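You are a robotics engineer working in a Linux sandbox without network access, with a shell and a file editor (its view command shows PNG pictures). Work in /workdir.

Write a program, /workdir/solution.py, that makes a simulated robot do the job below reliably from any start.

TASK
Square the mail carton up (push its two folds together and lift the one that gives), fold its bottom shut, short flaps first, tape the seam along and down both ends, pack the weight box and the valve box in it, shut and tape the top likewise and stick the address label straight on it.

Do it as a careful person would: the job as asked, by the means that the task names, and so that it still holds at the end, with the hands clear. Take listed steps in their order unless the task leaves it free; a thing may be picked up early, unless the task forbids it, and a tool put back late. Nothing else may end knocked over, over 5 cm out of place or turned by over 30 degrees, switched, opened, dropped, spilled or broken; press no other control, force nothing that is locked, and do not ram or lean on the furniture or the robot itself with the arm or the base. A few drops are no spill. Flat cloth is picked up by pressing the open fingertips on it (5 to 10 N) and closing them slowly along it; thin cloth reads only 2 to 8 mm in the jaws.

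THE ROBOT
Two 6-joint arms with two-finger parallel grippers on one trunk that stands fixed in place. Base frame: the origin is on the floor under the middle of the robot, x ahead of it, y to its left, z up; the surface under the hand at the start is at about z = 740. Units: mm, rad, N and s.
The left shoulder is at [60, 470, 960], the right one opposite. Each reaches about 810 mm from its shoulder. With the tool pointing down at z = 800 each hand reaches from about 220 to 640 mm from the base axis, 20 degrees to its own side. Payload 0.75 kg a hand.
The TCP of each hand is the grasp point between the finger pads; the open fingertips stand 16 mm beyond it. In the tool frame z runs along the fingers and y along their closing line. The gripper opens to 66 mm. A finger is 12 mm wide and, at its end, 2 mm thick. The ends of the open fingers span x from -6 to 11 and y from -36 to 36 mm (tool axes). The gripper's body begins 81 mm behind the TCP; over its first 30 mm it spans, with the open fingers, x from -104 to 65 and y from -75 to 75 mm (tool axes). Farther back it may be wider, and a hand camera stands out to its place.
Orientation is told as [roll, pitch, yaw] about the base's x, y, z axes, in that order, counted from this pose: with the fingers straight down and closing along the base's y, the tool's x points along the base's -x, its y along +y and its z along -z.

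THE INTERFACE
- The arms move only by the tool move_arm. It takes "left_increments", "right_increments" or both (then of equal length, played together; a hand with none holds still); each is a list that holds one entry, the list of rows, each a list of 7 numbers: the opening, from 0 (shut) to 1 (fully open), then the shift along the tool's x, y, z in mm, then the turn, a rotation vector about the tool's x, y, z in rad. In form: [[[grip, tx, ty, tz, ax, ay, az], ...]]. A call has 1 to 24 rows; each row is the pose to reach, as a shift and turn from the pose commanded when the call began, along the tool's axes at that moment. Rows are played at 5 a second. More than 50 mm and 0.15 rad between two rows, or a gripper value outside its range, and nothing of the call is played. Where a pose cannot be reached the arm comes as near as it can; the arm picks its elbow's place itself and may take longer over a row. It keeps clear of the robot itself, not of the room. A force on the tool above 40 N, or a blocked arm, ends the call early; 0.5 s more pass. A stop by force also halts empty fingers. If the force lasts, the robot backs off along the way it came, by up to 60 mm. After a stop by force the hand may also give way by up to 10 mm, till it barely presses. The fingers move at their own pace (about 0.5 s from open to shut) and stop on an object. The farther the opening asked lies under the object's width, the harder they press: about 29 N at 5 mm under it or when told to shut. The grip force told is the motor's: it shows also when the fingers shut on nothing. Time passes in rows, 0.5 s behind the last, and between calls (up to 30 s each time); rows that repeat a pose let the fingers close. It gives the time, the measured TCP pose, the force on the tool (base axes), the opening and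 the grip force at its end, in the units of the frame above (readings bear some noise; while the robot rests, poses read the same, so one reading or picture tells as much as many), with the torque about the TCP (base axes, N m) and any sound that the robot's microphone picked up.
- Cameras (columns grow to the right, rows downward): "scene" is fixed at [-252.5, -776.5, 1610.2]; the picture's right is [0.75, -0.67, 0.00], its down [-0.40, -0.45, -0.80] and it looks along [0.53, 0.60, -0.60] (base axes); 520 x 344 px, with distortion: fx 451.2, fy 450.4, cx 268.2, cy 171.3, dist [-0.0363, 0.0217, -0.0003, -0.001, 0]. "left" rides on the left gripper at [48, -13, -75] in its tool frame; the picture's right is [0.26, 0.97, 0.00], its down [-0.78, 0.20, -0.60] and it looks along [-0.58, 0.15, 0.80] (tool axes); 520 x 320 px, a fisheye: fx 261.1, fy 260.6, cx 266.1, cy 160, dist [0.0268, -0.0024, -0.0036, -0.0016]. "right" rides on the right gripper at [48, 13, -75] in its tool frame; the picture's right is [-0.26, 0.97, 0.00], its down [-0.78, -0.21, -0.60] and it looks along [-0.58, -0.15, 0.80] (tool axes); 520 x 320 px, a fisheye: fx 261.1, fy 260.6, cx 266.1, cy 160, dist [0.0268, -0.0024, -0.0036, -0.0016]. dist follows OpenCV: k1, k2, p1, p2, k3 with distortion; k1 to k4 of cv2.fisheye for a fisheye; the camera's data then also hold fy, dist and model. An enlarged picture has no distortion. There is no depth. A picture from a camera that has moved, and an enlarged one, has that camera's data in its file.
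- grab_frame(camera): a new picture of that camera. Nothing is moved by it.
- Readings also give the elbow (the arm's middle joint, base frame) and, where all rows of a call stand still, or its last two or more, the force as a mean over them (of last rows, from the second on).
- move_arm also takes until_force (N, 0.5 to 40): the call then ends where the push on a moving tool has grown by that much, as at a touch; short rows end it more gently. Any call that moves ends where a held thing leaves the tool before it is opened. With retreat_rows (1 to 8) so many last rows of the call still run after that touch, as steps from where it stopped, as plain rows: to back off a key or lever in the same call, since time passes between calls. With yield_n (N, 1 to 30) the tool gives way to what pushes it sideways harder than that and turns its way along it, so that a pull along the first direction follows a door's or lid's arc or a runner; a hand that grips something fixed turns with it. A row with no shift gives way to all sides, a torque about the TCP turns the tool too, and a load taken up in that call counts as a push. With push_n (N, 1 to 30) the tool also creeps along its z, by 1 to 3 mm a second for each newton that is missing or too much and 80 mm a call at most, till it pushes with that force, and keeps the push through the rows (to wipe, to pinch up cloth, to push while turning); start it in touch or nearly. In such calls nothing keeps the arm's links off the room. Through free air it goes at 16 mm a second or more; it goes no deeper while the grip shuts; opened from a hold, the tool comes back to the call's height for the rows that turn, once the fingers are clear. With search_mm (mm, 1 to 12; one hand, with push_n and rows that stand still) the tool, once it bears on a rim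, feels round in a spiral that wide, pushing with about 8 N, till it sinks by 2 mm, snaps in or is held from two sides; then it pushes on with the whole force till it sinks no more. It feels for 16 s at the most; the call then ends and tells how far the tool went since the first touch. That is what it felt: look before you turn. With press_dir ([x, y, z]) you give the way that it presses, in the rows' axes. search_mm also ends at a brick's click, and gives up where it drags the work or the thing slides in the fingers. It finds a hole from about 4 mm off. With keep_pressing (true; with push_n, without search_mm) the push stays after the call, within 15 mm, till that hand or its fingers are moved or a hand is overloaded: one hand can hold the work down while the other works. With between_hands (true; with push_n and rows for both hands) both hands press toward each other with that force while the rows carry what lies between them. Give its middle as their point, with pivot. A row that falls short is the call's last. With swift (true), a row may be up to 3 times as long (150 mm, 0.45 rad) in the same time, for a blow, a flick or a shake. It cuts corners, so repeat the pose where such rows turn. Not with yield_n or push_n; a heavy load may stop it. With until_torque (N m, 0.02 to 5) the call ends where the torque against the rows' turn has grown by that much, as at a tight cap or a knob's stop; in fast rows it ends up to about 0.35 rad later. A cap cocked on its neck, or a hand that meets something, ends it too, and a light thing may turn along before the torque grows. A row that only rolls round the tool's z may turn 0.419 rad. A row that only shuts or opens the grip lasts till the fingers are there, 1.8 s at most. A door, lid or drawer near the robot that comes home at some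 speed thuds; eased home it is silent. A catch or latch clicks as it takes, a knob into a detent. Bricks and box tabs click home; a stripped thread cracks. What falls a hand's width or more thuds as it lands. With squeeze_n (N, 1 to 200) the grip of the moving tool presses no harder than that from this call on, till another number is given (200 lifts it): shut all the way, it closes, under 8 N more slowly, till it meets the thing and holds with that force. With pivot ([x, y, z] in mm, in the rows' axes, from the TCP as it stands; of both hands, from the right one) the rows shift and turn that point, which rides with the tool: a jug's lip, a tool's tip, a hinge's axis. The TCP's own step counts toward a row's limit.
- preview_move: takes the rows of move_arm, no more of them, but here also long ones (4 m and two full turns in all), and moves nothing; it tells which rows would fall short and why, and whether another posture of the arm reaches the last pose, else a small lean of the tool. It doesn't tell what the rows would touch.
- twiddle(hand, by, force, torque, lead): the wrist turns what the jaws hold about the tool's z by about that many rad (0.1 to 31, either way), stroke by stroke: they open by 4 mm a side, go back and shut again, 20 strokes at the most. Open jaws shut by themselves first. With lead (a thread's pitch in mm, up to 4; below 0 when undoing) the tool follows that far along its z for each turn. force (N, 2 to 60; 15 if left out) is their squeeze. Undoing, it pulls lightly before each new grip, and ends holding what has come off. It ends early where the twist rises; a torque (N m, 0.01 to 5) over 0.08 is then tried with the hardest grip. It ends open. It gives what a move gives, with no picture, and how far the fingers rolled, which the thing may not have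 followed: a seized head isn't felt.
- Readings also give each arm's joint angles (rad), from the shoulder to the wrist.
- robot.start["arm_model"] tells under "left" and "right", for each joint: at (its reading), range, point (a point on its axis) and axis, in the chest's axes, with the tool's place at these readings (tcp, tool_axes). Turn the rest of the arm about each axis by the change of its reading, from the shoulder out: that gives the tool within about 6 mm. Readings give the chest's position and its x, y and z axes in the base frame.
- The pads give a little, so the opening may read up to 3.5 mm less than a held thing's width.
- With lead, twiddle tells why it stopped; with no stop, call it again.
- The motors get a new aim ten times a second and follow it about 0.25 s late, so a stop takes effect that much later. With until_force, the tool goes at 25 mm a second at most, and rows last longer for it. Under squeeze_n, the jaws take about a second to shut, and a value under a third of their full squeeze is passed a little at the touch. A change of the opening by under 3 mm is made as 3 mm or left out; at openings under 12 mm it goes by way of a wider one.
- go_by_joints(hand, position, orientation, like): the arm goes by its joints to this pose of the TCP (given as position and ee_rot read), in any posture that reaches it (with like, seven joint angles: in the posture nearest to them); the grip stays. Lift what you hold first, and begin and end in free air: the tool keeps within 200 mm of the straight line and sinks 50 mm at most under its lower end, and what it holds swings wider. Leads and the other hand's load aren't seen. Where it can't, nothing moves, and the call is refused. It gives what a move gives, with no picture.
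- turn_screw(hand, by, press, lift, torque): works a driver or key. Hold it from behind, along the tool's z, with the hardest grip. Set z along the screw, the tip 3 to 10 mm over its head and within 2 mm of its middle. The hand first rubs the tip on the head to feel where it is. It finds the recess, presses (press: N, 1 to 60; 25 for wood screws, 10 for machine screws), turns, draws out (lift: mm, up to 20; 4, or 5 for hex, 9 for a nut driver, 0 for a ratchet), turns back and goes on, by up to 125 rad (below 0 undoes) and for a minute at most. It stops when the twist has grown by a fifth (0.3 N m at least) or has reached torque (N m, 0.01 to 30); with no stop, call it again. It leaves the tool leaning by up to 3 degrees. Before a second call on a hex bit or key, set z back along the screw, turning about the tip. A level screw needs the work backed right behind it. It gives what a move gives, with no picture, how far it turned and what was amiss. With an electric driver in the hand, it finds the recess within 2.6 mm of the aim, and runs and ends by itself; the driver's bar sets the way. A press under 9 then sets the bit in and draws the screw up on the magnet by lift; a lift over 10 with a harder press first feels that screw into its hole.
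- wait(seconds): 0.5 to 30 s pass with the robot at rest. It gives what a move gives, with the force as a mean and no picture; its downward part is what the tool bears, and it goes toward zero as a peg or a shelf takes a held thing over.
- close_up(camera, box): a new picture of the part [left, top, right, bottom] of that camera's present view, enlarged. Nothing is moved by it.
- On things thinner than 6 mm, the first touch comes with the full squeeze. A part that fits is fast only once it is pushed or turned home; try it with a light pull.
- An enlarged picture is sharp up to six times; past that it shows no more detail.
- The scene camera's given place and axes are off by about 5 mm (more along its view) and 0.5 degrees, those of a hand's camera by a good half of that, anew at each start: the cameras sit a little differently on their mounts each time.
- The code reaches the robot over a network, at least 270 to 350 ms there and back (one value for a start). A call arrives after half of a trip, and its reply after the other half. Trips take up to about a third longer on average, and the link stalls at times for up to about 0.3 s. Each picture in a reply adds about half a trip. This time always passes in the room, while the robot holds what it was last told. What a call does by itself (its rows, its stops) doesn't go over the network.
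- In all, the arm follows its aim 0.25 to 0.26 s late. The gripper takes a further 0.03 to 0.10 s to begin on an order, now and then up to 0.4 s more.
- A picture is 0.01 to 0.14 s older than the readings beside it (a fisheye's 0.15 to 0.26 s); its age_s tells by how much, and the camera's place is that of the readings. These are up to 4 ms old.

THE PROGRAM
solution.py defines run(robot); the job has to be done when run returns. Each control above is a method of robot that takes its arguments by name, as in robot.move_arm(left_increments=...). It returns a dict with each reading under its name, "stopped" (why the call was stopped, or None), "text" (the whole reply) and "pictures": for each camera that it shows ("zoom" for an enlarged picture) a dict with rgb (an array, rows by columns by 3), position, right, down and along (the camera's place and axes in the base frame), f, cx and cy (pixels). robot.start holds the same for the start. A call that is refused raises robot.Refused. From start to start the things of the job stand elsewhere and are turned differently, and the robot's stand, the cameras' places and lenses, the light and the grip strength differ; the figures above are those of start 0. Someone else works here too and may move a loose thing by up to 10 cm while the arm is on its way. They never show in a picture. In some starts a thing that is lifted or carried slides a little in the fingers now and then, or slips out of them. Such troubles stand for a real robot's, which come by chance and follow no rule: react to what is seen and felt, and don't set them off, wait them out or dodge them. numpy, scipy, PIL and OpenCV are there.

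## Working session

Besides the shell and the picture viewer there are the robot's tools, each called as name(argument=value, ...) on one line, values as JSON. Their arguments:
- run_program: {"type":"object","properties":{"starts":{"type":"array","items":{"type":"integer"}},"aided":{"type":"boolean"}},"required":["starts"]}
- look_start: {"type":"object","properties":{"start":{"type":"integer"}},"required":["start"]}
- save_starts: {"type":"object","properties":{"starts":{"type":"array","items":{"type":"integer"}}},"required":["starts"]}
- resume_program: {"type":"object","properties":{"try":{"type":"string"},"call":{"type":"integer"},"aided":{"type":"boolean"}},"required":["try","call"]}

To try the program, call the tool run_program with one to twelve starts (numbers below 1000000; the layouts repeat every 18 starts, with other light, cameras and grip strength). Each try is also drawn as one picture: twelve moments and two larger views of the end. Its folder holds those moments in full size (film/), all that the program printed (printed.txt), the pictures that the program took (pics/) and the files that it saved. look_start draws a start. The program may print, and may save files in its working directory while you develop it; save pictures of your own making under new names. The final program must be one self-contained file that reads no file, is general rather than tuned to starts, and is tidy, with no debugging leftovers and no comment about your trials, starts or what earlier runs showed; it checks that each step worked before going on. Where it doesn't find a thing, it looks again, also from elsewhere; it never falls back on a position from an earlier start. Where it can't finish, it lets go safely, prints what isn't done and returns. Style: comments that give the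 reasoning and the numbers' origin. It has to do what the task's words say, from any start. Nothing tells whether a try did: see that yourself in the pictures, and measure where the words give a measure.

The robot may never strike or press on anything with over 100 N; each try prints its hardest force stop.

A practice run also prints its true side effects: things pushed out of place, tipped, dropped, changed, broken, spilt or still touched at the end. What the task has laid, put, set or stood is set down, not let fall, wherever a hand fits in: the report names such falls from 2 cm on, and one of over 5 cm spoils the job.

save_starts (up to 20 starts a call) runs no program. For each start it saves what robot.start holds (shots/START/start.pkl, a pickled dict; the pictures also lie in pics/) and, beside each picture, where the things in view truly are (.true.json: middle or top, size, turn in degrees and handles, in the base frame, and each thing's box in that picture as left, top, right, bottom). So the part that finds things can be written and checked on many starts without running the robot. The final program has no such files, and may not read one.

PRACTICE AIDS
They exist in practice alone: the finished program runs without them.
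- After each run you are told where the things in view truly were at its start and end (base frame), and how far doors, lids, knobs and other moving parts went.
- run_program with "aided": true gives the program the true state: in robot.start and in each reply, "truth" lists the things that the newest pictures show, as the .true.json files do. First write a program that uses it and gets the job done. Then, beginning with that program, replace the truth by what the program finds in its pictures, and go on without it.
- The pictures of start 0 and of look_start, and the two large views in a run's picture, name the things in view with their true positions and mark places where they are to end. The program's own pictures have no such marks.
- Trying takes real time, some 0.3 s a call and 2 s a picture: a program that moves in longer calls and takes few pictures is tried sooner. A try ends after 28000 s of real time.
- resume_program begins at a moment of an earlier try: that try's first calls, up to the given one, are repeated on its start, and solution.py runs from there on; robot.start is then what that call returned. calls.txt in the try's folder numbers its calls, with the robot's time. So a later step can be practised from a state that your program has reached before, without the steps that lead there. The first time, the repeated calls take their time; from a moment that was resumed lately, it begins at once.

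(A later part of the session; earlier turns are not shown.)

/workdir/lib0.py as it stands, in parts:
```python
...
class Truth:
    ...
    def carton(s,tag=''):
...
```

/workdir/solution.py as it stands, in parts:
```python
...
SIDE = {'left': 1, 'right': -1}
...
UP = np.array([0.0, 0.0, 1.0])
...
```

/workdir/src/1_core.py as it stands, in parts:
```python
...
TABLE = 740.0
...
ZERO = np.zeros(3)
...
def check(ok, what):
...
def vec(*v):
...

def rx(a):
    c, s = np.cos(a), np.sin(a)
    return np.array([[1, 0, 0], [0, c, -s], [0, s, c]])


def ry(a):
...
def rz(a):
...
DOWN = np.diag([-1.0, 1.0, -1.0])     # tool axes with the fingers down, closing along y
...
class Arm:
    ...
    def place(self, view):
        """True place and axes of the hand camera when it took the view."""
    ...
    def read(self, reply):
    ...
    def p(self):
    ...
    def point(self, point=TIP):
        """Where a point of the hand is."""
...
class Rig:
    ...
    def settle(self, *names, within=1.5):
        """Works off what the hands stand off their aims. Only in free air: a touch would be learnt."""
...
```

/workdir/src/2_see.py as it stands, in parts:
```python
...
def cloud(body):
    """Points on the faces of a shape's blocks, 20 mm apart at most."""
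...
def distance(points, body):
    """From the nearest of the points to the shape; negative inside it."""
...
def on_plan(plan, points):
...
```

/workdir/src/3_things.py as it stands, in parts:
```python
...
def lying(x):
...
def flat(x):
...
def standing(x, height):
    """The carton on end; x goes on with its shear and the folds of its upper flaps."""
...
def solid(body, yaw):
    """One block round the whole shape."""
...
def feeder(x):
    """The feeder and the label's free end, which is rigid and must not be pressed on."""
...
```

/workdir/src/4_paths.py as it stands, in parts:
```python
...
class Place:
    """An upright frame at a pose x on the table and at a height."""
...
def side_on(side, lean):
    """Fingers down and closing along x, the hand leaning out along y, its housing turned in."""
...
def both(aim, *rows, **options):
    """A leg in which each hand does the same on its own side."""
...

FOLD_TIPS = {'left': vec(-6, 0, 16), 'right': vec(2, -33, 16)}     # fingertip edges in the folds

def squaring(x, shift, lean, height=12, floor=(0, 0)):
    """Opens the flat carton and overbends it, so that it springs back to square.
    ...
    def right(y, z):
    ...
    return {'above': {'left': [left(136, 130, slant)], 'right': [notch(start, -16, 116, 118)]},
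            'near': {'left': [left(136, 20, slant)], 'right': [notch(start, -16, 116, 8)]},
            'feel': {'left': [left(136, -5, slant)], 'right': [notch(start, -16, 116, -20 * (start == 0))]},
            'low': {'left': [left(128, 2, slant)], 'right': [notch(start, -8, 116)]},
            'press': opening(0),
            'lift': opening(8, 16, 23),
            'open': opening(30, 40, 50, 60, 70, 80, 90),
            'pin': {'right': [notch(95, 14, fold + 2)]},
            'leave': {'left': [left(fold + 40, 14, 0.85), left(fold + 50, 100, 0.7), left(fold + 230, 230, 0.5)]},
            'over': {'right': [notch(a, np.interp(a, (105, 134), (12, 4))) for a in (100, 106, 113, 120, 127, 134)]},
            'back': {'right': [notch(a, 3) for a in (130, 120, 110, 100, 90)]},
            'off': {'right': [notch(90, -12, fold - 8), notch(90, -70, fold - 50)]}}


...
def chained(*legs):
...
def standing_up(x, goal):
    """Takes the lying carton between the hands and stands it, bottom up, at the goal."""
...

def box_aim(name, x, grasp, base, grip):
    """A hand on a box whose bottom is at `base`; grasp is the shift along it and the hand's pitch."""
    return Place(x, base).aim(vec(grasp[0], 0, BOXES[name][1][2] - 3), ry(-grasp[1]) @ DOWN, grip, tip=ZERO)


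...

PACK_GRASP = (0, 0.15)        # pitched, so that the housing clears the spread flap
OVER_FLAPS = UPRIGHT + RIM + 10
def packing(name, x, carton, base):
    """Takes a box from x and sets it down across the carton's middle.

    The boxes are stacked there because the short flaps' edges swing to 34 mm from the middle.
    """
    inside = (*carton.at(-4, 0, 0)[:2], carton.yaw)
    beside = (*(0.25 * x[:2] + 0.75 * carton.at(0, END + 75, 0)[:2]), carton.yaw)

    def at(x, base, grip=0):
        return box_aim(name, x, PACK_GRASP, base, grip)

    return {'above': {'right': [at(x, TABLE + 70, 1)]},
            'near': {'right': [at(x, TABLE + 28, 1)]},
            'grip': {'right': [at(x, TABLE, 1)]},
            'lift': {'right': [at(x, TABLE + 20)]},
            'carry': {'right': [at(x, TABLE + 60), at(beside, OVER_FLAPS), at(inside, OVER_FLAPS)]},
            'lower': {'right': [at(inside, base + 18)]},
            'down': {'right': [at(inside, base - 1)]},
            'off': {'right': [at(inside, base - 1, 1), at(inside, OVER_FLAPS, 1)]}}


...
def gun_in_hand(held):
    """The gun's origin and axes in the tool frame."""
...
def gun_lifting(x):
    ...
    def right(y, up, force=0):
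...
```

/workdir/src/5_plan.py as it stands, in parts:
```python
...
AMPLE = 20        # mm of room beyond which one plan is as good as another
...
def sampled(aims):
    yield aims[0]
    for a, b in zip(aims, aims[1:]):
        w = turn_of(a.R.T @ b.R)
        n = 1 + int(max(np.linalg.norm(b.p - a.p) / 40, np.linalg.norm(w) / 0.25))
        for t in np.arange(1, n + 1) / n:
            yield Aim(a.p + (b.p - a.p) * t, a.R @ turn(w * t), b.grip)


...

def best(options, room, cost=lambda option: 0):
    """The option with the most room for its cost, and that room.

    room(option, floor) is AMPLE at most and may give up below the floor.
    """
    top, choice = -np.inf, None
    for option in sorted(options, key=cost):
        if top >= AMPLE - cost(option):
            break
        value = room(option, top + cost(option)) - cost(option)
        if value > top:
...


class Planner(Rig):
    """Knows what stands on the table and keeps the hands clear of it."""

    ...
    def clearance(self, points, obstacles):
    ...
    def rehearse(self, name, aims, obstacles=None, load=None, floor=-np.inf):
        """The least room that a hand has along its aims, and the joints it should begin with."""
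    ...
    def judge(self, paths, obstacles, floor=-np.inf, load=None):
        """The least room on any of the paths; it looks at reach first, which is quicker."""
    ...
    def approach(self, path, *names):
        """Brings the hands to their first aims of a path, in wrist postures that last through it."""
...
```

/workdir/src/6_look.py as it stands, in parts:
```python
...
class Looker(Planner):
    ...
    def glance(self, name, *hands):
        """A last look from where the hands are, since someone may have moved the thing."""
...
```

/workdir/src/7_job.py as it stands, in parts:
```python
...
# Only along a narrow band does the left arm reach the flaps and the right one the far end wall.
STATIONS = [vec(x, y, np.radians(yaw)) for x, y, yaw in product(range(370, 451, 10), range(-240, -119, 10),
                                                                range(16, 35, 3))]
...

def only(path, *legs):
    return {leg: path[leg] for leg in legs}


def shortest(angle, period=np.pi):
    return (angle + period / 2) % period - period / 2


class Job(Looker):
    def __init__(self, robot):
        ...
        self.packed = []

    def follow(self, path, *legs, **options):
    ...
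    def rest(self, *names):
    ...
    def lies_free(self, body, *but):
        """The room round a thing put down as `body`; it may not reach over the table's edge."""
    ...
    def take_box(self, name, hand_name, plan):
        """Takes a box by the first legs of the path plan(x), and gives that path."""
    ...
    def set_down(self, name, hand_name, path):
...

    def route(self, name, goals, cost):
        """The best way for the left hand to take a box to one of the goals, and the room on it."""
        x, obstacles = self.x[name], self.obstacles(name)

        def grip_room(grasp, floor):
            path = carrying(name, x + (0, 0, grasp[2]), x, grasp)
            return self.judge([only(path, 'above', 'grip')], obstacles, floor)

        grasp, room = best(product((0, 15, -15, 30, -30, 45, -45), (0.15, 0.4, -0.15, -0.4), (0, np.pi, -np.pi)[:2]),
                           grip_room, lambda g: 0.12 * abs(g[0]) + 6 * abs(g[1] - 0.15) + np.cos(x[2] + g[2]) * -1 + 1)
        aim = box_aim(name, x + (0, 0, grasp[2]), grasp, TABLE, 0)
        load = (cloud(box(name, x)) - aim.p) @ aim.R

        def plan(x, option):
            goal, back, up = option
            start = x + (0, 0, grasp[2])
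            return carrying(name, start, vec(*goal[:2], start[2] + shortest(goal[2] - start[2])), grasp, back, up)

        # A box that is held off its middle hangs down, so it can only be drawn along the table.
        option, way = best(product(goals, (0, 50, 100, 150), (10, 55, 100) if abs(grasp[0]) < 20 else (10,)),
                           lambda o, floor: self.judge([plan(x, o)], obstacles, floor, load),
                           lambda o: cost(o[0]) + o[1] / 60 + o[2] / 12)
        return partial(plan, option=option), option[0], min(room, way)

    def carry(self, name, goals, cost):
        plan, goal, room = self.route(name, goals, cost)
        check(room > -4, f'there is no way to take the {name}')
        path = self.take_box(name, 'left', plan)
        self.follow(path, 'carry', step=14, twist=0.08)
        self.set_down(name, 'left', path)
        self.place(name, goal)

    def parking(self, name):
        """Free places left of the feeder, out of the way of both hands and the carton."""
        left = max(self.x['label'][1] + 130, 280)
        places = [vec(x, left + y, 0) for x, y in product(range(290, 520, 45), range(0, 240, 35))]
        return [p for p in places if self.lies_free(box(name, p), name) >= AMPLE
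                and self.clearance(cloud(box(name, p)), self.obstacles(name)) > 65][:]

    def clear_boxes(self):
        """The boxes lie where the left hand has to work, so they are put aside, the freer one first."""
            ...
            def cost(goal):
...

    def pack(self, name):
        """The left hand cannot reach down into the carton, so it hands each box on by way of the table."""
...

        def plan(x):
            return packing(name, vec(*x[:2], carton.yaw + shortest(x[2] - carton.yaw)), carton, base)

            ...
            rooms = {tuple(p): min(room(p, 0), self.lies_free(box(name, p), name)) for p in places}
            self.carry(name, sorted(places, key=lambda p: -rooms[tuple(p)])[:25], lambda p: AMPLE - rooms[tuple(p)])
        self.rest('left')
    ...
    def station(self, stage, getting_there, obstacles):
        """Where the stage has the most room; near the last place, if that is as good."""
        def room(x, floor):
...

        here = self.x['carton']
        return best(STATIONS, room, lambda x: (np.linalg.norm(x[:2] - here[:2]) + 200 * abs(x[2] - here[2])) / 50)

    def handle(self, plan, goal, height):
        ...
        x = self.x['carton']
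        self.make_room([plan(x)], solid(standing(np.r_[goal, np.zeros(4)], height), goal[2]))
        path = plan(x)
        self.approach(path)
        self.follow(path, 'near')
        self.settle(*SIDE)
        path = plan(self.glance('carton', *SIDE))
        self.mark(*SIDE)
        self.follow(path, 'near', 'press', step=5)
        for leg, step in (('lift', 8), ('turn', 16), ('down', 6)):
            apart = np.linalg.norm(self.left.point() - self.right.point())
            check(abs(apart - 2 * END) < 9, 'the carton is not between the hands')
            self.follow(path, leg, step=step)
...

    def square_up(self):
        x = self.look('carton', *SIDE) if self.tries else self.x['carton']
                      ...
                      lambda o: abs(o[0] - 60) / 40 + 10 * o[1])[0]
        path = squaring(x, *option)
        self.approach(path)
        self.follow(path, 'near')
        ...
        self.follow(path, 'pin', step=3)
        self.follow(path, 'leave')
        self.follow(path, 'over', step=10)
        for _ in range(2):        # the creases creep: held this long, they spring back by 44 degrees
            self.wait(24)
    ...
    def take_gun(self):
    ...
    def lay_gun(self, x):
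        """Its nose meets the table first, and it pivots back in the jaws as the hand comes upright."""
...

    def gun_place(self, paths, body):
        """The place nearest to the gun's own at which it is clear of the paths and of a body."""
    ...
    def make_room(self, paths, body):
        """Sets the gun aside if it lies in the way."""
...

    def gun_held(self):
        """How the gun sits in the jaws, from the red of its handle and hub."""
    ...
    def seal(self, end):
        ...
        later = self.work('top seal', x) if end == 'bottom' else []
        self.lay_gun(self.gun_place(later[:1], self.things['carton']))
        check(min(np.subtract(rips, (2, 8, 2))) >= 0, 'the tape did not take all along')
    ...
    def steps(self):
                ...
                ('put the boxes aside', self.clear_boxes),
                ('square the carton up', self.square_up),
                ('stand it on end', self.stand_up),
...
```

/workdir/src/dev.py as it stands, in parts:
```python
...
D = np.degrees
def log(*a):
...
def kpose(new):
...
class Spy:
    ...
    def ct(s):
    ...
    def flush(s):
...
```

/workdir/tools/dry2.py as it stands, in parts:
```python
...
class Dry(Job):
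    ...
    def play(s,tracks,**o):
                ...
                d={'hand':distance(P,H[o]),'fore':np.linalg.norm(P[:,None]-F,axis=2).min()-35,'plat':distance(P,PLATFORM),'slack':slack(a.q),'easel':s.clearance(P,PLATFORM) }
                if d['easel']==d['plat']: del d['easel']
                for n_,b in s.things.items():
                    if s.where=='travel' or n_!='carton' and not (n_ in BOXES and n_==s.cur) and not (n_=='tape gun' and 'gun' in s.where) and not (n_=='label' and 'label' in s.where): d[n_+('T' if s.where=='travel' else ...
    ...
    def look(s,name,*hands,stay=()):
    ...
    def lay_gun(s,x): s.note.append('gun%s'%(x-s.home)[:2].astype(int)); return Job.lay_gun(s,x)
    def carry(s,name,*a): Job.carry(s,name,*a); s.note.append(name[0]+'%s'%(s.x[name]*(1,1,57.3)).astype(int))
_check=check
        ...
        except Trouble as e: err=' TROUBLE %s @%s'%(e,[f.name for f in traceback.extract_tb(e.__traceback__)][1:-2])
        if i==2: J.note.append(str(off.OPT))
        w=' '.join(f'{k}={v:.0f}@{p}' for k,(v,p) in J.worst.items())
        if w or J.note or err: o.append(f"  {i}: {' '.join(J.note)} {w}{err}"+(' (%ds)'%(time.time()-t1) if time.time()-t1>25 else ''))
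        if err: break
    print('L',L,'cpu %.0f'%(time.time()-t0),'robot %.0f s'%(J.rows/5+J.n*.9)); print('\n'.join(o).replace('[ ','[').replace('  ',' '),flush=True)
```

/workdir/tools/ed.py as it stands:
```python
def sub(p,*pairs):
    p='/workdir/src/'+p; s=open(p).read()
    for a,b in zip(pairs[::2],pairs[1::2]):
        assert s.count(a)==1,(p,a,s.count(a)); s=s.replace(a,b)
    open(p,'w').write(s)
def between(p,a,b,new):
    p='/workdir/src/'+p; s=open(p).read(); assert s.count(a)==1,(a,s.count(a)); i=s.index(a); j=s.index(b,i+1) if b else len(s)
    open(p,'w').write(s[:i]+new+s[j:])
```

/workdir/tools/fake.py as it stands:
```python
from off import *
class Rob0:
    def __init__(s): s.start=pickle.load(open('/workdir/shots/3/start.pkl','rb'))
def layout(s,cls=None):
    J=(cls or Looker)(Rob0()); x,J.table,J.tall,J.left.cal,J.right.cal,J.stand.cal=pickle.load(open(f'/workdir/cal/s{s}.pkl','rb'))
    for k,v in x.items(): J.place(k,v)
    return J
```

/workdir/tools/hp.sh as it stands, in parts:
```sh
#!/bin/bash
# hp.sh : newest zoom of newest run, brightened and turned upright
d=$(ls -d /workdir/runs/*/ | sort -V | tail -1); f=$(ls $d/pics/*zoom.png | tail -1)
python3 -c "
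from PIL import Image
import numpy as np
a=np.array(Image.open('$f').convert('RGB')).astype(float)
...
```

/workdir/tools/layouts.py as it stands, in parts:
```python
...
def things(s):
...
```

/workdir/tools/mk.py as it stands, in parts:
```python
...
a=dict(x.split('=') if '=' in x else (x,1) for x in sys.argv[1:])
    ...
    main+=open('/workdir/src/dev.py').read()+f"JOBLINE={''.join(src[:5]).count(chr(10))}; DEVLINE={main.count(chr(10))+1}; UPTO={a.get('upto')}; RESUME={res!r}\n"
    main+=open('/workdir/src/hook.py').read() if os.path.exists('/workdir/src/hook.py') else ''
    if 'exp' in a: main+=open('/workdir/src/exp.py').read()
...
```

View /workdir/pics/m.png

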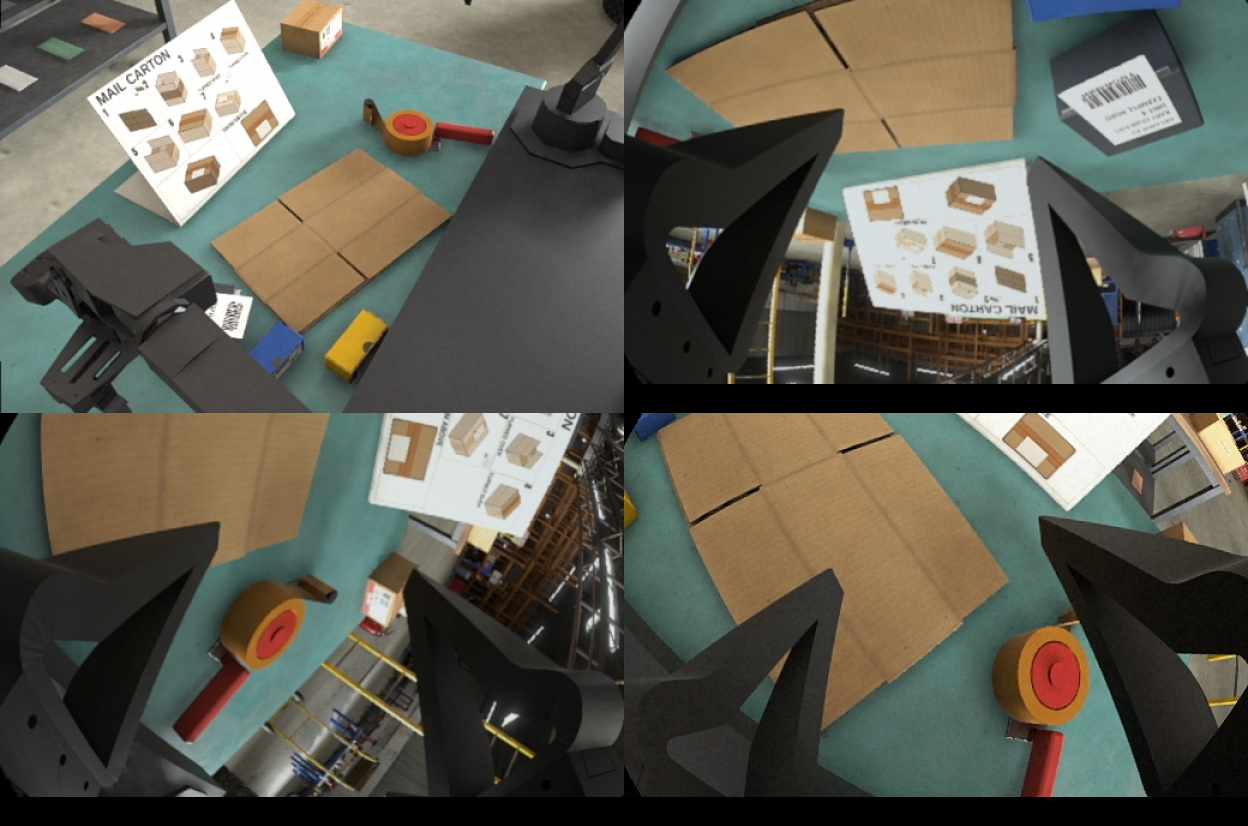

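```bash
cd /workdir/tools && python3 - <<'E'
from ed import *
between('5_plan.py','def best(','class Planner','''def best(options, room, cost=lambda option: 0, floor=-np.inf, ample=AMPLE):
    """The option with the most room for its cost, and that room.

    room(option, floor) counts up to `ample`, and may give up once it is under the floor.
    """
    options = sorted(options, key=cost)
    check(options, 'there is no free place')
    top, choice = floor - cost(options[0]), options[0]
    for option in options:
        if top >= ample - cost(option):
            break
        value = min(ample, room(option, top + cost(option))) - cost(option)
        if value > top:
            top, choice = value, option
    return choice, top + cost(choice)


''')
between('4_paths.py','def box_aim(','PACK_GRASP = ','''# A grasp from above: its shift along the box, and the hand's pitch, turn and sideways lean.
Grasp = namedtuple('Grasp', 'shift pitch turn lean')


def box_aim(name, x, grasp, base, grip):
    """A hand on a box whose bottom is at `base`."""
    R = rz(grasp.turn) @ rx(grasp.lean) @ ry(-grasp.pitch) @ DOWN
    return Place(x, base).aim(vec(grasp.shift, 0, BOXES[name][1][2] - 3), R, grip, tip=ZERO)


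def carrying(name, x, goal, grasp, back=0, up=10):
    """Takes a box from x to the goal with the left hand, drawing it `back` towards the robot first.

    Beside the robot's platform the hand has to lean away; the box aligns itself in the jaws.
    """
    def at(x, up, grip=0, lean=0):
        return box_aim(name, x, grasp._replace(lean=lean), TABLE + up, grip)

    free, goal = x - (back, 0, 0), vec(*goal[:2], x[2] + shortest(goal[2] - x[2]))
    lean = grasp.lean
    legs = {'above': [at(x, 90, 1, lean)], 'near': [at(x, 28 + 25 * abs(lean), 1, lean)], 'grip': [at(x, 0, 1, lean)],
            'lift': [at(x, 8 + 25 * abs(lean), 0, lean)],
            'carry': [at(free, 8 + 25 * abs(lean), 0, lean), at(free, up + 25 * abs(lean), 0, lean), at(goal, up), at(goal, 8)],
            'down': [at(goal, -1)], 'off': [at(goal, -1, 1), at(goal, 90, 1)]}
    return {leg: {'left': aims} for leg, aims in legs.items()}


''')
sub('4_paths.py','PACK_GRASP = (0, 0.15)       ','PACK_GRASP = Grasp(0, 0.15, 0, 0)      ','''    inside = (*carton.at(-4''','''    x = vec(*x[:2], carton.yaw + shortest(x[2] - carton.yaw))
    inside = (*carton.at(-4''')
sub('1_core.py','''def rx(a):''','''def shortest(angle):
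    """The least turn that does the same to a thing that is alike both ways round."""
    return (angle + np.pi / 2) % np.pi - np.pi / 2


def rx(a):''')
between('7_job.py','def shortest(','class Job','')
between('7_job.py','    def route(','    def pack(','''    def route(self, name, goals, cost):
        """The best way for the left hand to take a box to one of the goals: plan(x), goal and room."""
        x, obstacles = self.x[name], self.obstacles(name)

        def way(grasp, floor=-np.inf):
            room = self.judge([only(carrying(name, x, x, grasp), 'above', 'grip')], obstacles, floor)
            aim = box_aim(name, x, grasp._replace(lean=0), TABLE, 0)
            load = (cloud(box(name, x)) - aim.p) @ aim.R
            # A box that is held off its middle hangs down, so it can only be drawn along the table.
            ways = product(goals, (0, -40, 50, 100, 150), (10, 55, 100) if abs(grasp.shift) < 20 else (10,))
            return best(ways, lambda w, floor: self.judge([carrying(name, x, w[0], grasp, *w[1:])], obstacles, floor, load),
                        lambda w: cost(w[0]) + abs(w[1]) / 60 + w[2] / 12, floor, room)

        grasps = [Grasp(*g) for g in product((0, 15, -15, 30, -30, 45, -45), (0.15, 0.4, -0.15, -0.4), (0, np.pi),
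                                             (0, 0.25, -0.25, 0.45, -0.45))]
        grasp, room = best(grasps, lambda grasp, floor: way(grasp, floor)[1],
                           lambda g: 0.1 * abs(g.shift) + 5 * abs(g.pitch - 0.15) + 16 * abs(g.lean), ample=12)
        goal, back, up = way(grasp, room - 1)[0]
        return partial(carrying, name, goal=goal, grasp=grasp, back=back, up=up), goal, room

    def carry(self, name, plan, goal, room):
        check(room > -5, f'there is no way to take the {name}')
        path = self.take_box(name, 'left', plan)
        self.follow(path, 'carry', step=14, twist=0.08)
        self.set_down(name, 'left', path)
        self.place(name, goal)

    def clear_boxes(self):
        """The boxes lie where the left hand has to work, so they are put beyond the feeder."""
        left = max(self.x['label'][1] + 110, 260)
        places = [vec(x, left + y, yaw) for x, y, yaw in product((320, 390, 460), range(20, 250, 45), (0, np.pi / 2))]
        while waiting := [name for name in BOXES if self.x[name][1] < left]:
            routes = {}
            for name in waiting:
                if self.tries:
                    self.look(name, 'left')
                free = [p for p in places if self.lies_free(box(name, p), name) >= AMPLE
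                        and distance(cloud(box(name, p)), self.obstacles(name)) > 55]
                # The first box goes farthest, which leaves the way open for the second.
                routes[name] = self.route(name, free, lambda p: (abs(p[0] - 340) + p[1] * (3 - 2 * len(waiting))) / 40)
            name = max(waiting, key=lambda name: min(routes[name][2], 8) - self.x[name][0] / 100)
            self.carry(name, *routes[name])

''')
sub('7_job.py','''            return packing(name, vec(*x[:2], carton.yaw + shortest(x[2] - carton.yaw)), carton, base)''','''            return packing(name, x, carton, base)''',
'''            self.carry(name, sorted(places, key=lambda p: -rooms[tuple(p)])[:25], lambda p: AMPLE - rooms[tuple(p)])''',
'''            places = sorted(places, key=lambda p: -rooms[tuple(p)])[:20]
            self.carry(name, *self.route(name, places, lambda p: -rooms[tuple(p)]))''')
s=open('dry2.py').read()
s=s.replace("def carry(s,name,*a): Job.carry(s,name,*a); s.note.append(name[0]+'%s'%(s.x[name]*(1,1,57.3)).astype(int))","def carry(s,name,plan,goal,room): k=plan.keywords; s.note.append(name[0]+'%s g%s b%d u%d r%d'%((goal*(1,1,57.3)).astype(int),','.join('%.2g'%v for v in k['grasp']),k['back'],k['up'],room)); Job.carry(s,name,plan,goal,room)")
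open('dry2.py','w').write(s)
open('par.sh','w').write('''#!/bin/bash
# par.sh script args -- layouts
cd /workdir/tools; export OMP_NUM_THREADS=1 OPENBLAS_NUM_THREADS=1; A=(); while [ "$1" != "--" ]; do A+=("$1"); shift; done; shift
L=("$@"); [ $# = 0 ] && L=($(seq 0 17)); rm -f /tmp/par_*; printf '%s\\n' "${L[@]}" | xargs -P2 -I{} sh -c "timeout 500 python3 ${A[*]} {} > /tmp/par_{} 2>&1"; for l in "${L[@]}"; do cat /tmp/par_$l; done
''')
E
chmod +x par.sh; ./par.sh dry2.py 3 --
```

```text
L 0 cpu 1 robot 154 s
 1: v[320 505  0] g0,0.15,0,0 b0 u10 r12 w[320 280  0] g0,0.15,0,0 b0 u10 r12 
 2: (60, 0.3) 
L 1 cpu 4 robot 148 s
 1: v[320 460  0] g0,0.15,0,0 b0 u10 r12 w[320 280  0] g0,0.15,0,0 b0 u10 r12 l:weight box=-4@carry
 2: (80, 0.3) r:tape gun=3@square_up
L 2 cpu 47 robot 156 s
 1: v[320 460  0] g0,0.15,0,0 b0 u10 r12 w[320 280  0] g0,0.15,0,0.25 b0 u10 r12 (45s)
 2: (80, 0.3) r:tape gun=3@square_up
L 3 cpu 3 robot 151 s
 1: v[320 460  0] g0,0.15,0,0 b0 u10 r12 w[320 280  0] g45,0.4,3.1,0 b0 u10 r12 
 2: (80, 0.3) r:tape gun=3@square_up
L 4 cpu 3 robot 150 s
 1: v[390 490  0] g0,0.15,0,0 b0 u10 r12 w[390 310  0] g0,0.15,0,0 b0 u10 r12 
 2: (80, 0.3) r:tape gun=3@square_up
L 5 cpu 2 robot 152 s
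 1: v[320 460  0] g0,0.15,0,0 b0 u55 r12 w[320 280  0] g0,0.15,0,0 b0 u10 r12 
 2: (60, 0.3) 
L 6 cpu 2 robot 72 s
 1: v[320 370  0] g45,0.15,0,0 b50 u10 r12 w[460 280 90] g0,0.15,0,0 b0 u10 r12 
 2: (60, 0.4) r:tape gun=3@square_up l:label=5@square_up TROUBLE a place is out of reach @['square_up', 'follow', 'move', 'move']
L 7 cpu 3 robot 152 s
 1: v[320 461  0] g0,0.15,0,0 b0 u10 r11 w[320 281  0] g0,0.15,0,0 b0 u10 r12 
 2: (80, 0.3) r:tape gun=1@square_up
L 8 cpu 1 robot 155 s
 1: v[320 370  0] g0,0.15,0,0 b0 u10 r12 w[460 280 90] g0,0.15,0,0 b0 u10 r12 
 2: (20, 0.5) 
L 9 cpu 3 robot 70 s
 1: w[320 325 90] g0,0.15,3.1,0 b0 u10 r12 v[460 280  0] g0,0.15,0,0 b0 u10 r12 
 2: (40, 0.5) l:label=-2@square_up TROUBLE a place is out of reach @['square_up', 'follow', 'move', 'move']
L 10 cpu 2 robot 60 s
 1: v[320 370  0] g30,0.15,3.1,0 b0 u10 r11 w[460 325 90] g0,0.15,0,-0.25 b50 u10 r12 
 2: (60, 0.3) TROUBLE a place is out of reach @['square_up', 'approach']
L 11 cpu 3 robot 155 s
 1: v[320 461  0] g0,0.15,0,0 b0 u10 r12 w[320 281  0] g-15,0.15,0,0 b0 u10 r12 
 2: (60, 0.3) r:tape gun=-1@square_up
L 12 cpu 2 robot 156 s
 1: v[320 519  0] g0,0.15,0,0 b0 u10 r12 w[320 339  0] g0,0.15,0,0 b0 u10 r12 
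 2: (60, 0.3) r:tape gun=-14@square_up
L 13 cpu 8 robot 159 s
 1: w[320 544  0] g-45,0.15,0,0 b0 u10 r4 v[320 364  0] g0,0.15,0,0.45 b-40 u10 r-4 l:label=4@take_box l:plat=-4@take_box
 2: (120, 0.3) l:label=-22@square_up
L 14 cpu 2 robot 150 s
 1: v[320 429 90] g0,0.15,0,0 b0 u10 r12 w[460 339 90] g0,0.15,0,0 b0 u10 r12 
 2: (60, 0.3) r:tape gun=-18@square_up l:label=-14@square_up
L 15 cpu 2 robot 147 s
 1: v[320 536 90] g0,0.15,0,0 b0 u10 r12 w[320 356  0] g0,0.15,0,0 b0 u10 r12 
 2: (80, 0.3) r:tape gun=4@square_up
L 16 cpu 2 robot 159 s
 1: v[390 460  0] g0,0.15,0,0 b0 u10 r12 w[390 280  0] g0,0.15,0,0 b0 u10 r12 
 2: (-20, 0.3) l:slack=-7@square_up
L 17 cpu 48 robot 0 s
 1: v[320 415  0] g15,0.4,3.1,0 b0 u10 r11 TROUBLE a place is out of reach @['clear_boxes', 'carry', 'carry', 'take_box', 'take_box', 'approach'] (48s)
```

```bash
cd /workdir/tools && cat > u4.py <<'E'
from fake import *
for L in map(int,sys.argv[1:]):
    J=layout(L,Job); x=J.x['carton']; print('L',L,(x*(1,1,57.3,57.3)).astype(int))
    for n in BOXES: del J.things[n]
    for sh in (0,60,120):
      for le in (.3,.5):
        after=vec(*Place(x,0).at(0,-sh,0)[:2],x[2],np.pi/2); P=squaring(x,sh,le); P.update({'S'+k:v for k,v in only(standing_up(after,after),'above','near','lift').items()}); o=[]
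        for h in SIDE:
            for nm,ob in (('',None),('F',J.things['label']),('G',J.things['tape gun']),('P',PLATFORM)):
                r=sorted((J.rehearse(h,leg[h],ob)[0],k) for k,leg in P.items() if h in leg and (ob is None or J.rehearse(h,leg[h])[0]>J.rehearse(h,leg[h],ob)[0]))
                r=[f'{k}{v:.0f}' for v,k in r[:3] if v<8]
                if r: o.append(h[0]+nm+':'+','.join(r))
        print('  ',sh,le,*o)
E
./par.sh u4.py -- 6 9 10 13 14 16
```

```text
L 6 [ 391 -215    0    2]
   0 0.3 l:lift-99,press-99,open-3 lF:leave-4 rG:feel3
   0 0.5 lF:leave-4,open-4,feel-1 rG:feel3
   60 0.3 l:lift-99,press-99,open-15 lF:leave-4 rG:feel3
   60 0.5 l:open2 lF:leave-4,feel-1,low6 rG:feel3
   120 0.3 l:lift-99,open-99,press-99 rG:Snear1,feel3
   120 0.5 l:open-99,leave-9,Snear-0 lF:feel-1,low6 rG:Snear1,feel3
L 9 [ 378 -237    0    2]
   0 0.3 l:above-99,lift-99,open-99 lF:leave-5
   0 0.5 l:lift-0,press-0 lF:leave-5,open-4,feel-1
   60 0.3 l:above-99,lift-99,open-99 lF:leave-3
   60 0.5 l:open-7,lift-0,press-0 lF:leave-3,feel-1,low2
   120 0.3 l:above-99,leave-99,lift-99
   120 0.5 l:leave-99,open-99,Snear-8 lF:feel-1,low2
L 10 [ 435 -190  -22    2]
   0 0.3 l:Slift-99,Snear-99,above-99
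   0 0.5 l:Slift-99,Snear-99,above-99
   60 0.3 l:Sabove-99,Slift-99,Snear-99
   60 0.5 l:Sabove-99,Slift-99,Snear-99
   120 0.3 l:Sabove-99,Slift-99,Snear-99
   120 0.5 l:Sabove-99,Slift-99,Snear-99
L 13 [410  16 -18   2]
   0 0.3 lF:leave-37,open-37,Snear-24
   0 0.5 lF:leave-37,open-37,feel-34
   60 0.3 lF:leave-36,open-27,Snear-24
   60 0.5 lF:leave-36,feel-34,low-34
   120 0.3 lF:feel-22,open-20,lift-16
   120 0.5 lF:feel-34,low-34,lift-32
L 14 [475 -76   1   2]
   0 0.3 lF:open-26,leave-25,feel-4 rG:feel-18,near-12,low-7
   0 0.5 lF:open-26,leave-25,feel-17 rG:feel-18,near-12,low-7
   60 0.3 lF:leave-14,feel-4,near0 rG:feel-18,near-12,low-7
   60 0.5 lF:feel-17,leave-14,near-10 rG:feel-18,near-12,low-7
   120 0.3 lF:feel-4,near0,Snear1 rG:feel-18,near-12,Snear-8
   120 0.5 lF:feel-17,near-10,low-9 rG:feel-18,near-12,Snear-8
L 16 [ 446 -146   31    2]
   0 0.3 l:leave-7,open-1 r:Snear-4
   0 0.5 l:open-7,leave-7 r:Snear-4
   60 0.3 l:open-7,leave-7 r:Snear-36,Slift-11,Sabove-9
   60 0.5 l:leave-7,open-7 r:Snear-36,Slift-11,Sabove-9
   120 0.3 l:leave3,open6 r:Sabove-99,Slift-99,Snear-99
   120 0.5 l:leave3,open6 r:Sabove-99,Slift-99,Snear-99
```

```bash
cd /workdir/tools && python3 - <<'E'
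from ed import *
sub('5_plan.py','np.linalg.norm(b.p - a.p) / 40, np.linalg.norm(w) / 0.25','np.linalg.norm(b.p - a.p) / 22, np.linalg.norm(w) / 0.2')
sub('4_paths.py','''FOLD_TIPS = {''','''def dragging(x, goal, near):
    """Slides the flat carton to the goal under both hands' fingertips, `near` mm off its middle."""
    def at(t, up=0, force=0):
        carton = Place(x[:3] + (goal[:3] - x[:3]) * t, TABLE)
        return both(lambda side: carton.aim(vec(-near, side * 100, 10 + up), side_on(side, 0.26), 0.6, -force * UP), ())

    return {'above': at(0, 110), 'near': at(0, 14), 'press': chained(at(0), at(0, force=9)),
            'drag': chained(*[at(t, force=9) for t in (0.25, 0.5, 0.75, 1)]), 'off': chained(at(1), at(1, 110))}


FOLD_TIPS = {''',''', left(fold + 50, 100, 0.7), left(fold + 230, 230, 0.5)]},''',''', left(fold + 50, 100, 0.7)]},''')
sub('7_job.py','''w[2] / 12, floor, room)''','''w[2] / 12, floor, min(room, 12))''','way(grasp, room - 1)[0]','way(grasp)[0]')
between('7_job.py','    def square_up(','        path = squaring(x, *option)\n','''    def squaring_room(self, x, shift, lean, obstacles, floor):
        """The room to square the carton up at x and to take it between the hands afterwards."""
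        after = vec(*Place(x, 0).at(0, -shift, 0)[:2], x[2], np.pi / 2)
        paths = [squaring(x, shift, lean), only(standing_up(after, after), 'above', 'near', 'lift')]
        room = min(self.clearance(cloud(solid(lying(pose), x[2])), obstacles) for pose in (x, after))
        return min(room, self.judge(paths, obstacles, floor)) if room > floor else room

    def lay_out(self):
        """Drags the flat carton, if need be, to where both hands have room at its folds."""
        x = self.look('carton', *SIDE) if self.tries else self.x['carton']
        fixed, bulk = self.obstacles('carton', 'tape gun'), self.things['tape gun']

        def room(option, floor, obstacles=fixed):
            goal, shift, near = option
            ends = np.array([Place(goal, 0).at(0, y, 0) for y in (140, -310)])
            value = min(on_plan(self.table, ends).min() - 30, self.squaring_room(goal, shift, 0.3, obstacles, floor))
            if goal is not x and value > floor:
                passing = self.clearance(cloud(solid(flat((x + goal) / 2), (x + goal)[2] / 2)), obstacles)
                value = min(value, passing, self.judge([dragging(x, goal, near)], obstacles, floor))
            if obstacles is fixed and value > max(floor, 10):     # the gun can be set aside, at a price
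                value = min(value, max(10, room(option, 10, bulk)))
            return value

        goals = [vec(*p, x[3]) for p in product(range(350, 460, 25), range(-200, 0, 25), np.arange(-1, 4) * 0.12)]
        options = [(x, shift, 0) for shift in (20, 60, 100)] + list(product(goals, (20, 60), (0, 100)))
        option = best(options, room, lambda o: (o[0] is not x) * 5 + o[2] / 100
                      + (np.linalg.norm(o[0][:2] - x[:2]) + 200 * abs(o[0][2] - x[2])) / 60)[0]
        goal, shift, near = option
        if room(option, 0, bulk) < 8:
            self.take_gun()
            self.lay_gun(self.gun_place(lambda bulk, floor: room(option, floor, bulk)))
        if goal is not x:
            path = dragging(x, goal, near)
            self.approach(path)
            self.follow(path, 'near')
            self.settle(*SIDE)
            path = dragging(self.glance('carton', *SIDE), goal, near)
            self.follow(path, 'near', 'press', 'drag', step=8, twist=0.03)
            self.place('carton', goal)
            self.follow(path, 'off')
            x = self.look('carton', *SIDE)
            check(self.squaring_room(x, shift, 0.3, self.obstacles('carton'), 0) > 3, 'the carton did not slide along')

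    def square_up(self):
        x = self.look('carton', *SIDE) if self.tries else self.x['carton']
        if x[3] > 1.48:
            return
        obstacles = self.obstacles('carton')
        option = best(product(range(0, 121, 20), (0.3, 0.4, 0.5)),
                      lambda o, floor: self.squaring_room(x, *o, obstacles, floor),
                      lambda o: abs(o[0] - 60) / 40 + 20 * o[1])[0]
''')
between('7_job.py','    def gun_place(','    def gun_held(','''    def gun_place(self, room_beside):
        """The place nearest to the gun's own that leaves room; room_beside(shape, floor) tells how much."""
        def room(x, floor):
            bulk = gun(x, GUN_BULK)
            value = min(self.lies_free(bulk, 'tape gun') - 6, self.judge([gun_lifting(x)], self.obstacles('tape gun'), floor))
            return min(value, room_beside(bulk, floor)) if value > floor else value

        places = [self.home + (x, y, 0) for x, y in product(range(-100, 61, 20), range(-240, 21, 20))]
        return best(places, room, lambda x: np.linalg.norm(x - self.home) / 25)[0]

    def room_for(self, paths, body):
        """How much room a shape leaves for the paths and for a body."""
        return lambda bulk, floor: min(distance(cloud(bulk), body) - 6, self.judge(paths, bulk, floor))

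''')
sub('7_job.py','''        self.make_room([plan(x)], solid(standing(np.r_[goal, np.zeros(4)], height), goal[2]))
        path = plan(x)
''','''        path = plan(x)
        room = self.room_for([path], solid(standing(np.r_[goal, np.zeros(4)], height), goal[2]))
        if room(self.things['tape gun'], -np.inf) < min(6, self.judge([path], None)):
            self.take_gun()
            self.lay_gun(self.gun_place(room))
''','''self.gun_place(later[:1], self.things['carton']))''','''self.gun_place(self.room_for(later[:1], self.things['carton'])))''',
'''                ('square the carton up',''','''                ('lay the carton out', self.lay_out),
                ('square the carton up',''',
'''        self.follow(path, 'leave')
''','''        self.follow(path, 'leave')
        self.rest('left')
''')
s=open('dry2.py').read()
s=s.replace("if i==2: J.note.append(str(off.OPT))","if i==3: J.note.append(str(off.OPT))\n        if i==2 and J.x['carton'][0]%25==0: J.note.append('drag%s'%(J.x['carton'][:3]*(1,1,57.3)).astype(int))")
s=s.replace("s.note.append(name[0]+'%s g%s b%d u%d r%d'","(room<11 or k['grasp'][0] or k['grasp'][3] or s.height) and s.note.append(name[0]+'%s g%s b%d u%d r%d'")
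open('dry2.py','w').write(s)
E
./par.sh dry2.py 5 --
```

```text
L 0 cpu 3 robot 190 s
 3: (60, 0.3) 
 4: B>370,-120,16 l:slack=-1@travel
L 1 cpu 6 robot 218 s
 2: drag[350 -100  0] 
 3: (40, 0.3) 
 4: B>370,-140,16 l:slack=7@travel r:slack=6@handle
L 2 cpu 13 robot 223 s
 1: w[320 280  0] g0,0.15,0,0.25 b0 u10 r12 
 2: drag[350 -100  0] 
 3: (60, 0.3) 
 4: B>370,-160,16 l:slack=1@travel r:slack=5@handle
L 3 cpu 7 robot 225 s
 1: w[320 280  0] g45,0.4,3.1,0 b0 u10 r12 
 2: drag[350 -100  0] 
 3: (60, 0.3) 
 4: B>370,-160,16 l:slack=8@travel r:slack=5@handle
L 4 cpu 8 robot 220 s
 2: drag[450 -50  0] 
 3: (60, 0.3) 
 4: B>450,-120,16 l:slack=-7@travel
L 5 cpu 4 robot 184 s
 3: (60, 0.3) 
 4: B>390,-150,16 l:slack=3@travel
L 6 cpu 17 robot 222 s
 1: v[320 370  0] g45,0.15,0,0 b50 u10 r12 
 2: drag[375 -175  0] 
 3: (60, 0.3) 
 4: B>370,-190,16 l:slack=-3@travel
L 7 cpu 5 robot 220 s
 2: drag[375 -125  -6] 
 3: (60, 0.3) 
 4: B>370,-180,16 l:slack=-2@travel r:slack=1@handle
L 8 cpu 57 robot 229 s
 2: gun[0 0] (52s)
 3: (20, 0.4) 
 4: B>420,-170,25 l:slack=0@travel
L 9 cpu 1 robot 24 s
 1:  TROUBLE there is no free place @['clear_boxes', 'route', 'best', '<lambda>', 'way', 'best']
L 10 cpu 37 robot 270 s
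 1: v[320 370  0] g30,0.15,3.1,0 b0 u10 r11 w[460 325 90] g-15,0.4,0,0 b50 u10 r8 
 2: gun[0 0] drag[375 -175  0] l:slack=3@travel (32s)
 3: (80, 0.3) 
 4: B>370,-190,16 l:slack=-4@travel
L 11 cpu 5 robot 218 s
 1: w[320 281  0] g-15,0.15,0,0 b0 u10 r12 
 2: drag[375 -125  13] 
 3: (60, 0.3) 
 4: B>390,-180,16 l:slack=1@travel
L 12 cpu 13 robot 222 s
 2: drag[425 -100  -6] 
 3: (60, 0.3) 
 4: B>420,-160,16 l:slack=-5@travel
L 13 cpu 48 robot 268 s
 1: w[320 544  0] g-45,0.15,0,0 b0 u10 r4 v[320 364  0] g0,0.15,0,0.45 b-40 u10 r-4 l:label=4@take_box l:plat=-4@take_box
 2: gun[20 -80] drag[400 -75 13] (38s)
 3: (80, 0.3) 
 4: B>420,-150,16 l:slack=-7@travel
L 14 cpu 9 robot 228 s
 2: drag[375 -50  0] 
 3: (60, 0.3) 
 4: B>370,-120,16 l:slack=-3@travel
L 15 cpu 5 robot 216 s
 2: drag[450 -25 13] 
 3: (60, 0.3) 
 4: B>450,-120,16 l:slack=6@travel
L 16 cpu 3 robot 216 s
 2: drag[450 -125  20] 
 3: (20, 0.3) 
 4: B>450,-140,19 l:slack=-6@travel
L 17 cpu 47 robot 222 s
 1: v[320 370 90] g15,0.4,3.1,0 b0 u10 r11 w[460 280 90] g0,0.15,0,0.25 b0 u10 r11 (39s)
 2: drag[350 -150  6] 
 3: (60, 0.3) 
 4: B>370,-190,16 l:slack=6@travel
```

```bash
cd /workdir/tools && python3 - <<'E'
from ed import *
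sub('7_job.py','''        left = max(self.x['label'][1] + 110, 260)
        places = [vec(x, left + y, yaw) for x, y, yaw in product((320, 390, 460), range(20, 250, 45), (0, np.pi / 2))]''',
'''        left = max(self.x['label'][1] + 110, 200)
        places = [vec(x, left + y, yaw) for x, y, yaw in product((300, 365, 430), range(20, 250, 45), (0, np.pi / 2))]''',
'''        option = best(options, room, lambda o: (o[0] is not x) * 5 + o[2] / 100
                      + (np.linalg.norm(o[0][:2] - x[:2]) + 200 * abs(o[0][2] - x[2])) / 60)[0]
        goal, shift, near = option
        if room(option, 0, bulk) < 8:
''','''        option, free = best(options, room, lambda o: (o[0] is not x) * 5 + o[3] / 100 + 20 * o[2] + apart(o[0], x) / 60)
        goal, shift, lean, near = option
        if room(option, 0, bulk) < min(8, free - 2):
''','''            goal, shift, near = option
            ends''','''            goal, shift, lean, near = option
            ends''','self.squaring_room(goal, shift, 0.3, obstacles, floor)','self.squaring_room(goal, shift, lean, obstacles, floor)',
'''[(x, shift, 0) for shift in (20, 60, 100)] + list(product(goals, (20, 60), (0, 100)))''','''[*product([x], (20, 60, 100), (0.3, 0.4), [0]), *product(goals, (20, 60), (0.3, 0.4), (0, 100))]''',
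'self.squaring_room(x, shift, 0.3, self','self.squaring_room(x, shift, lean, self',
'''        here = self.x['carton']
        return best(STATIONS, room, lambda x: (np.linalg.norm(x[:2] - here[:2]) + 200 * abs(x[2] - here[2])) / 50)
''','''        return best(STATIONS, room, lambda x: apart(x, BAND) / 30)
''','''Where the stage has the most room; near the last place, if that is as good.''','''Where the stage has the most room.''',
'''STATIONS = [''','''BAND = vec(405, -205, np.radians(27))
STATIONS = [''','''def only(''','''def apart(a, b):
    return np.linalg.norm(a[:2] - b[:2]) + 200 * abs(a[2] - b[2])


def only(''','''            apart = np.linalg.norm(self.left.point() - self.right.point())
            check(abs(apart - 2''','''            span = np.linalg.norm(self.left.point() - self.right.point())
            check(abs(span - 2''','range(370, 451, 10), range(-240, -119, 10)','range(370, 451, 10), range(-235, -140, 7)')
s=open('dry2.py').read()
s=s.replace("if d['easel']==d['plat']: del d['easel']","if d['easel']==d['plat']: del d['easel']\n                if s.where=='travel': del d['slack']").replace("(8,)","(6,)")
s=s.replace("if w or J.note or err: o.append(f\"  {i}:","if w or J.note or err: o.append(f\" |{i}:").replace("print('L',L,'cpu %.0f'%(time.time()-t0),'robot %.0f s'%(J.rows/5+J.n*.9)); print('\\n'.join(o)","print('L',L,'cpu %.0f'%(time.time()-t0),'robot %.0f s'%(J.rows/5+J.n*.9),''.join(o)")
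s=s.replace("if i==3: J.note.append(str(off.OPT))","if i==3 and off.OPT[1]>.3: J.note.append(str(off.OPT))")
open('dry2.py','w').write(s)
E
./par.sh dry2.py 20 -- 0 3 4 8 9 13
```

```text
L 0 cpu 30 robot 1042 s  |4: B>400,-186,25 |6: B>410,-214,28 gun[ 0 -40] gun[ 0 -80] |7: U>400,-193,25 |9: w[285  0  0] g0,0.15,0,0 b0 u10 r12 |10: v[285  0  0] g0,0.15,0,0 b0 u10 r12 |12: U>420,-200,28 gun[0 0] 
L 3 cpu 33 robot 997 s  |1: w[365 260  0] g45,0.4,3.1,0 b0 u10 r12 |2: drag[350 -100  0] |4: B>400,-186,25 r:slack=5@handle |6: B>410,-207,28 gun[0 0] |7: U>400,-200,25 |9: w[285  0  0] g0,0.15,0,0 b0 u10 r12 |10: v[285  0  0] g0,0.15,0,0 b0 u10 r12 |12: gun[0 0] 
L 4 cpu 35 robot 1069 s  |2: drag[450 -50  0] |4: B>400,-179,25 |6: B>410,-207,28 gun[-20 -19] gun[ 0 -79] |7: U>400,-193,25 |9: w[360 30  0] g0,0.15,0,0 b0 u10 r12 |10: v[345 30  0] g0,0.15,0,0 b0 u10 r12 |12: U>420,-193,28 gun[0 0] 
L 8 cpu 82 robot 1004 s  |3: (20, 0.4) |4: B>400,-179,25 |6: B>400,-214,28 gun[0 0] |7: U>400,-193,25 |9: w[315 15  0] g0,0.15,0,0 b0 u10 r12 |10: v[300 15 57] g0,0.15,0,0 b0 u10 r12 |12: U>420,-200,28 gun[0 0] 
L 9 cpu 14 robot 80 s  |2: drag[375 -200  6] l:slack=3@lay_out l:plat=2@lay_out TROUBLE the carton did not slide along @['lay_out']
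L 13 cpu 161 robot 1164 s  |1: w[365 544  0] g-45,0.15,0,0 b0 u10 r4 v[300 364  0] g0,0.15,0,0.45 b-40 u10 r-4 l:label=4@take_box l:plat=-4@take_box |2: gun[20 -80] drag[400 -75 13] (82s) |4: B>400,-186,25 |6: B>410,-214,28 gun[ 20 -120] |7: U>400,-200,25 |9: w[285 30  0] g0,0.15,0,0 b50 u55 r12 |10: v[285  0  0] g0,0.15,0,0 b0 u10 r12 |12: gun[40 -40] |14: U>370,-207,16 gun[ 20 -200] gun[0 0] 
```

```bash
cd /workdir/tools && python3 - <<'E'
from ed import *
sub('7_job.py','''value = min(value, passing, self.judge([dragging(x, goal, near)], obstacles, floor))''','''value = min(value, passing + 6, self.judge([dragging(x, goal, near)], obstacles, floor - 10) + 10)''',
'(0.3, 0.4), (0, 100))]','(0.3, 0.4), (0, 70, 105))]','range(-200, 0, 25)','range(-200, 0, 22)')
open('/workdir/src/hook.py','w').write('''
def tdiff(spy,job,name,x):
    t=spy.new.get({'carton':'mail carton','label':'address label','tape gun':'red tape gun'}.get(name,name))
    if not t: return 'unseen'
    if name=='carton' and job.height:
        k=kpose(spy.new)
        if not k: return 'nok'
        y=k[1][:,1]; return 'err %s'%np.r_[x[:2]-k[0][:2],D(shortest(x[2]-np.arctan2(-y[0],y[1])))]
    return 'err %s'%np.r_[x[:2]-t['centre'][:2],D(shortest(x[2]-np.radians(t['yaw']+90*(name in('carton','label')))))]
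def HOOK(job,spy):
    global find,fit
    find0,fit0=find,fit; last=[None]
    def find(*a): last[0]=find0(*a); return last[0]
    def fit(*a,**k): last[0]=fit0(*a,**k); return last[0]
    def wrap(n,after):
        f=getattr(job,n)
        def g(*a,**k):
            r=None
            try: r=f(*a,**k); return r
            finally: spy.flush(); after(r,*a,**k)
        setattr(job,n,g)
    def looked(r,name,*h,**k):
        f=last[0]
        if f: log(' '.join(f"@ look {name} {np.r_[f.x[:2],D(f.x[2:])].round().astype(int)} {tdiff(spy,job,name,f.x)} n{f.points} w{f.wrong:.2f} s{max(f.sigma[:2]):.1f} | {spy.ct() if name=='carton' else ''}".split()).replace('[ ','['))
    wrap('look',looked)
    def held(r):
        t=spy.new.get('red tape gun'); a=job.right; f=last[0]
        o='' if not t else 'true c %s h %s'%(a.R.T@(t['centre']-a.p),a.R.T@(t['handles'][0]-a.p))
        og,ax=gun_in_hand(f.x); log('@ held',np.r_[D(f.x[0]),f.x[1:]],'n',f.points,'w%.2f'%f.wrong,'sig',np.r_[D(f.sigma[0]),f.sigma[1:]],'est c',og,'h',og+ax@vec(-88,-17.6,0),o)
    wrap('gun_held',held)
    wrap('calibrate',lambda r,v:log('@ cal',*[tdiff(spy,job,n,x) for n,x in job.x.items()]))
    wrap('carry',lambda r,name,plan,goal,room:log('@ carry',name,plan.keywords,room))
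    rec=job.recover
    def recover():
        spy.flush(); e=sys.exc_info(); log('@ TROUBLE',e[1],[f'{f.name}:{f.lineno-JOBLINE}' for f in traceback.extract_tb(e[2]) if f.lineno<DEVLINE][1:]); rec()
    job.recover=recover
''')
open('sum.sh','w').write('''#!/bin/bash
# sum.sh RUN [regex] : the marked lines of each start's log
for d in $(ls -d /workdir/runs/$1_*/ | sort -V); do echo "## $(basename $d)"; grep -E "${2:-TROUBLE|FAILED|Error|STOPPED|END}" $d/log.txt | cut -c1-${3:-200}; done
''')
s=open('mk.py').read().replace('src[:5]','src[:6]'); open('mk.py','w').write(s)
E
chmod +x sum.sh; ./par.sh dry2.py 4 -- 8 9; python3 mk.py upto=5; python3 -m pyflakes ../solution.py 2>/dev/null | head; cd ..
```

```text
L 8 cpu 76 robot 158 s  |3: (20, 0.4) 
L 9 cpu 30 robot 183 s  |2: drag[375 -200  13] l:slack=5@lay_out l:plat=-2@lay_out (27s)
```

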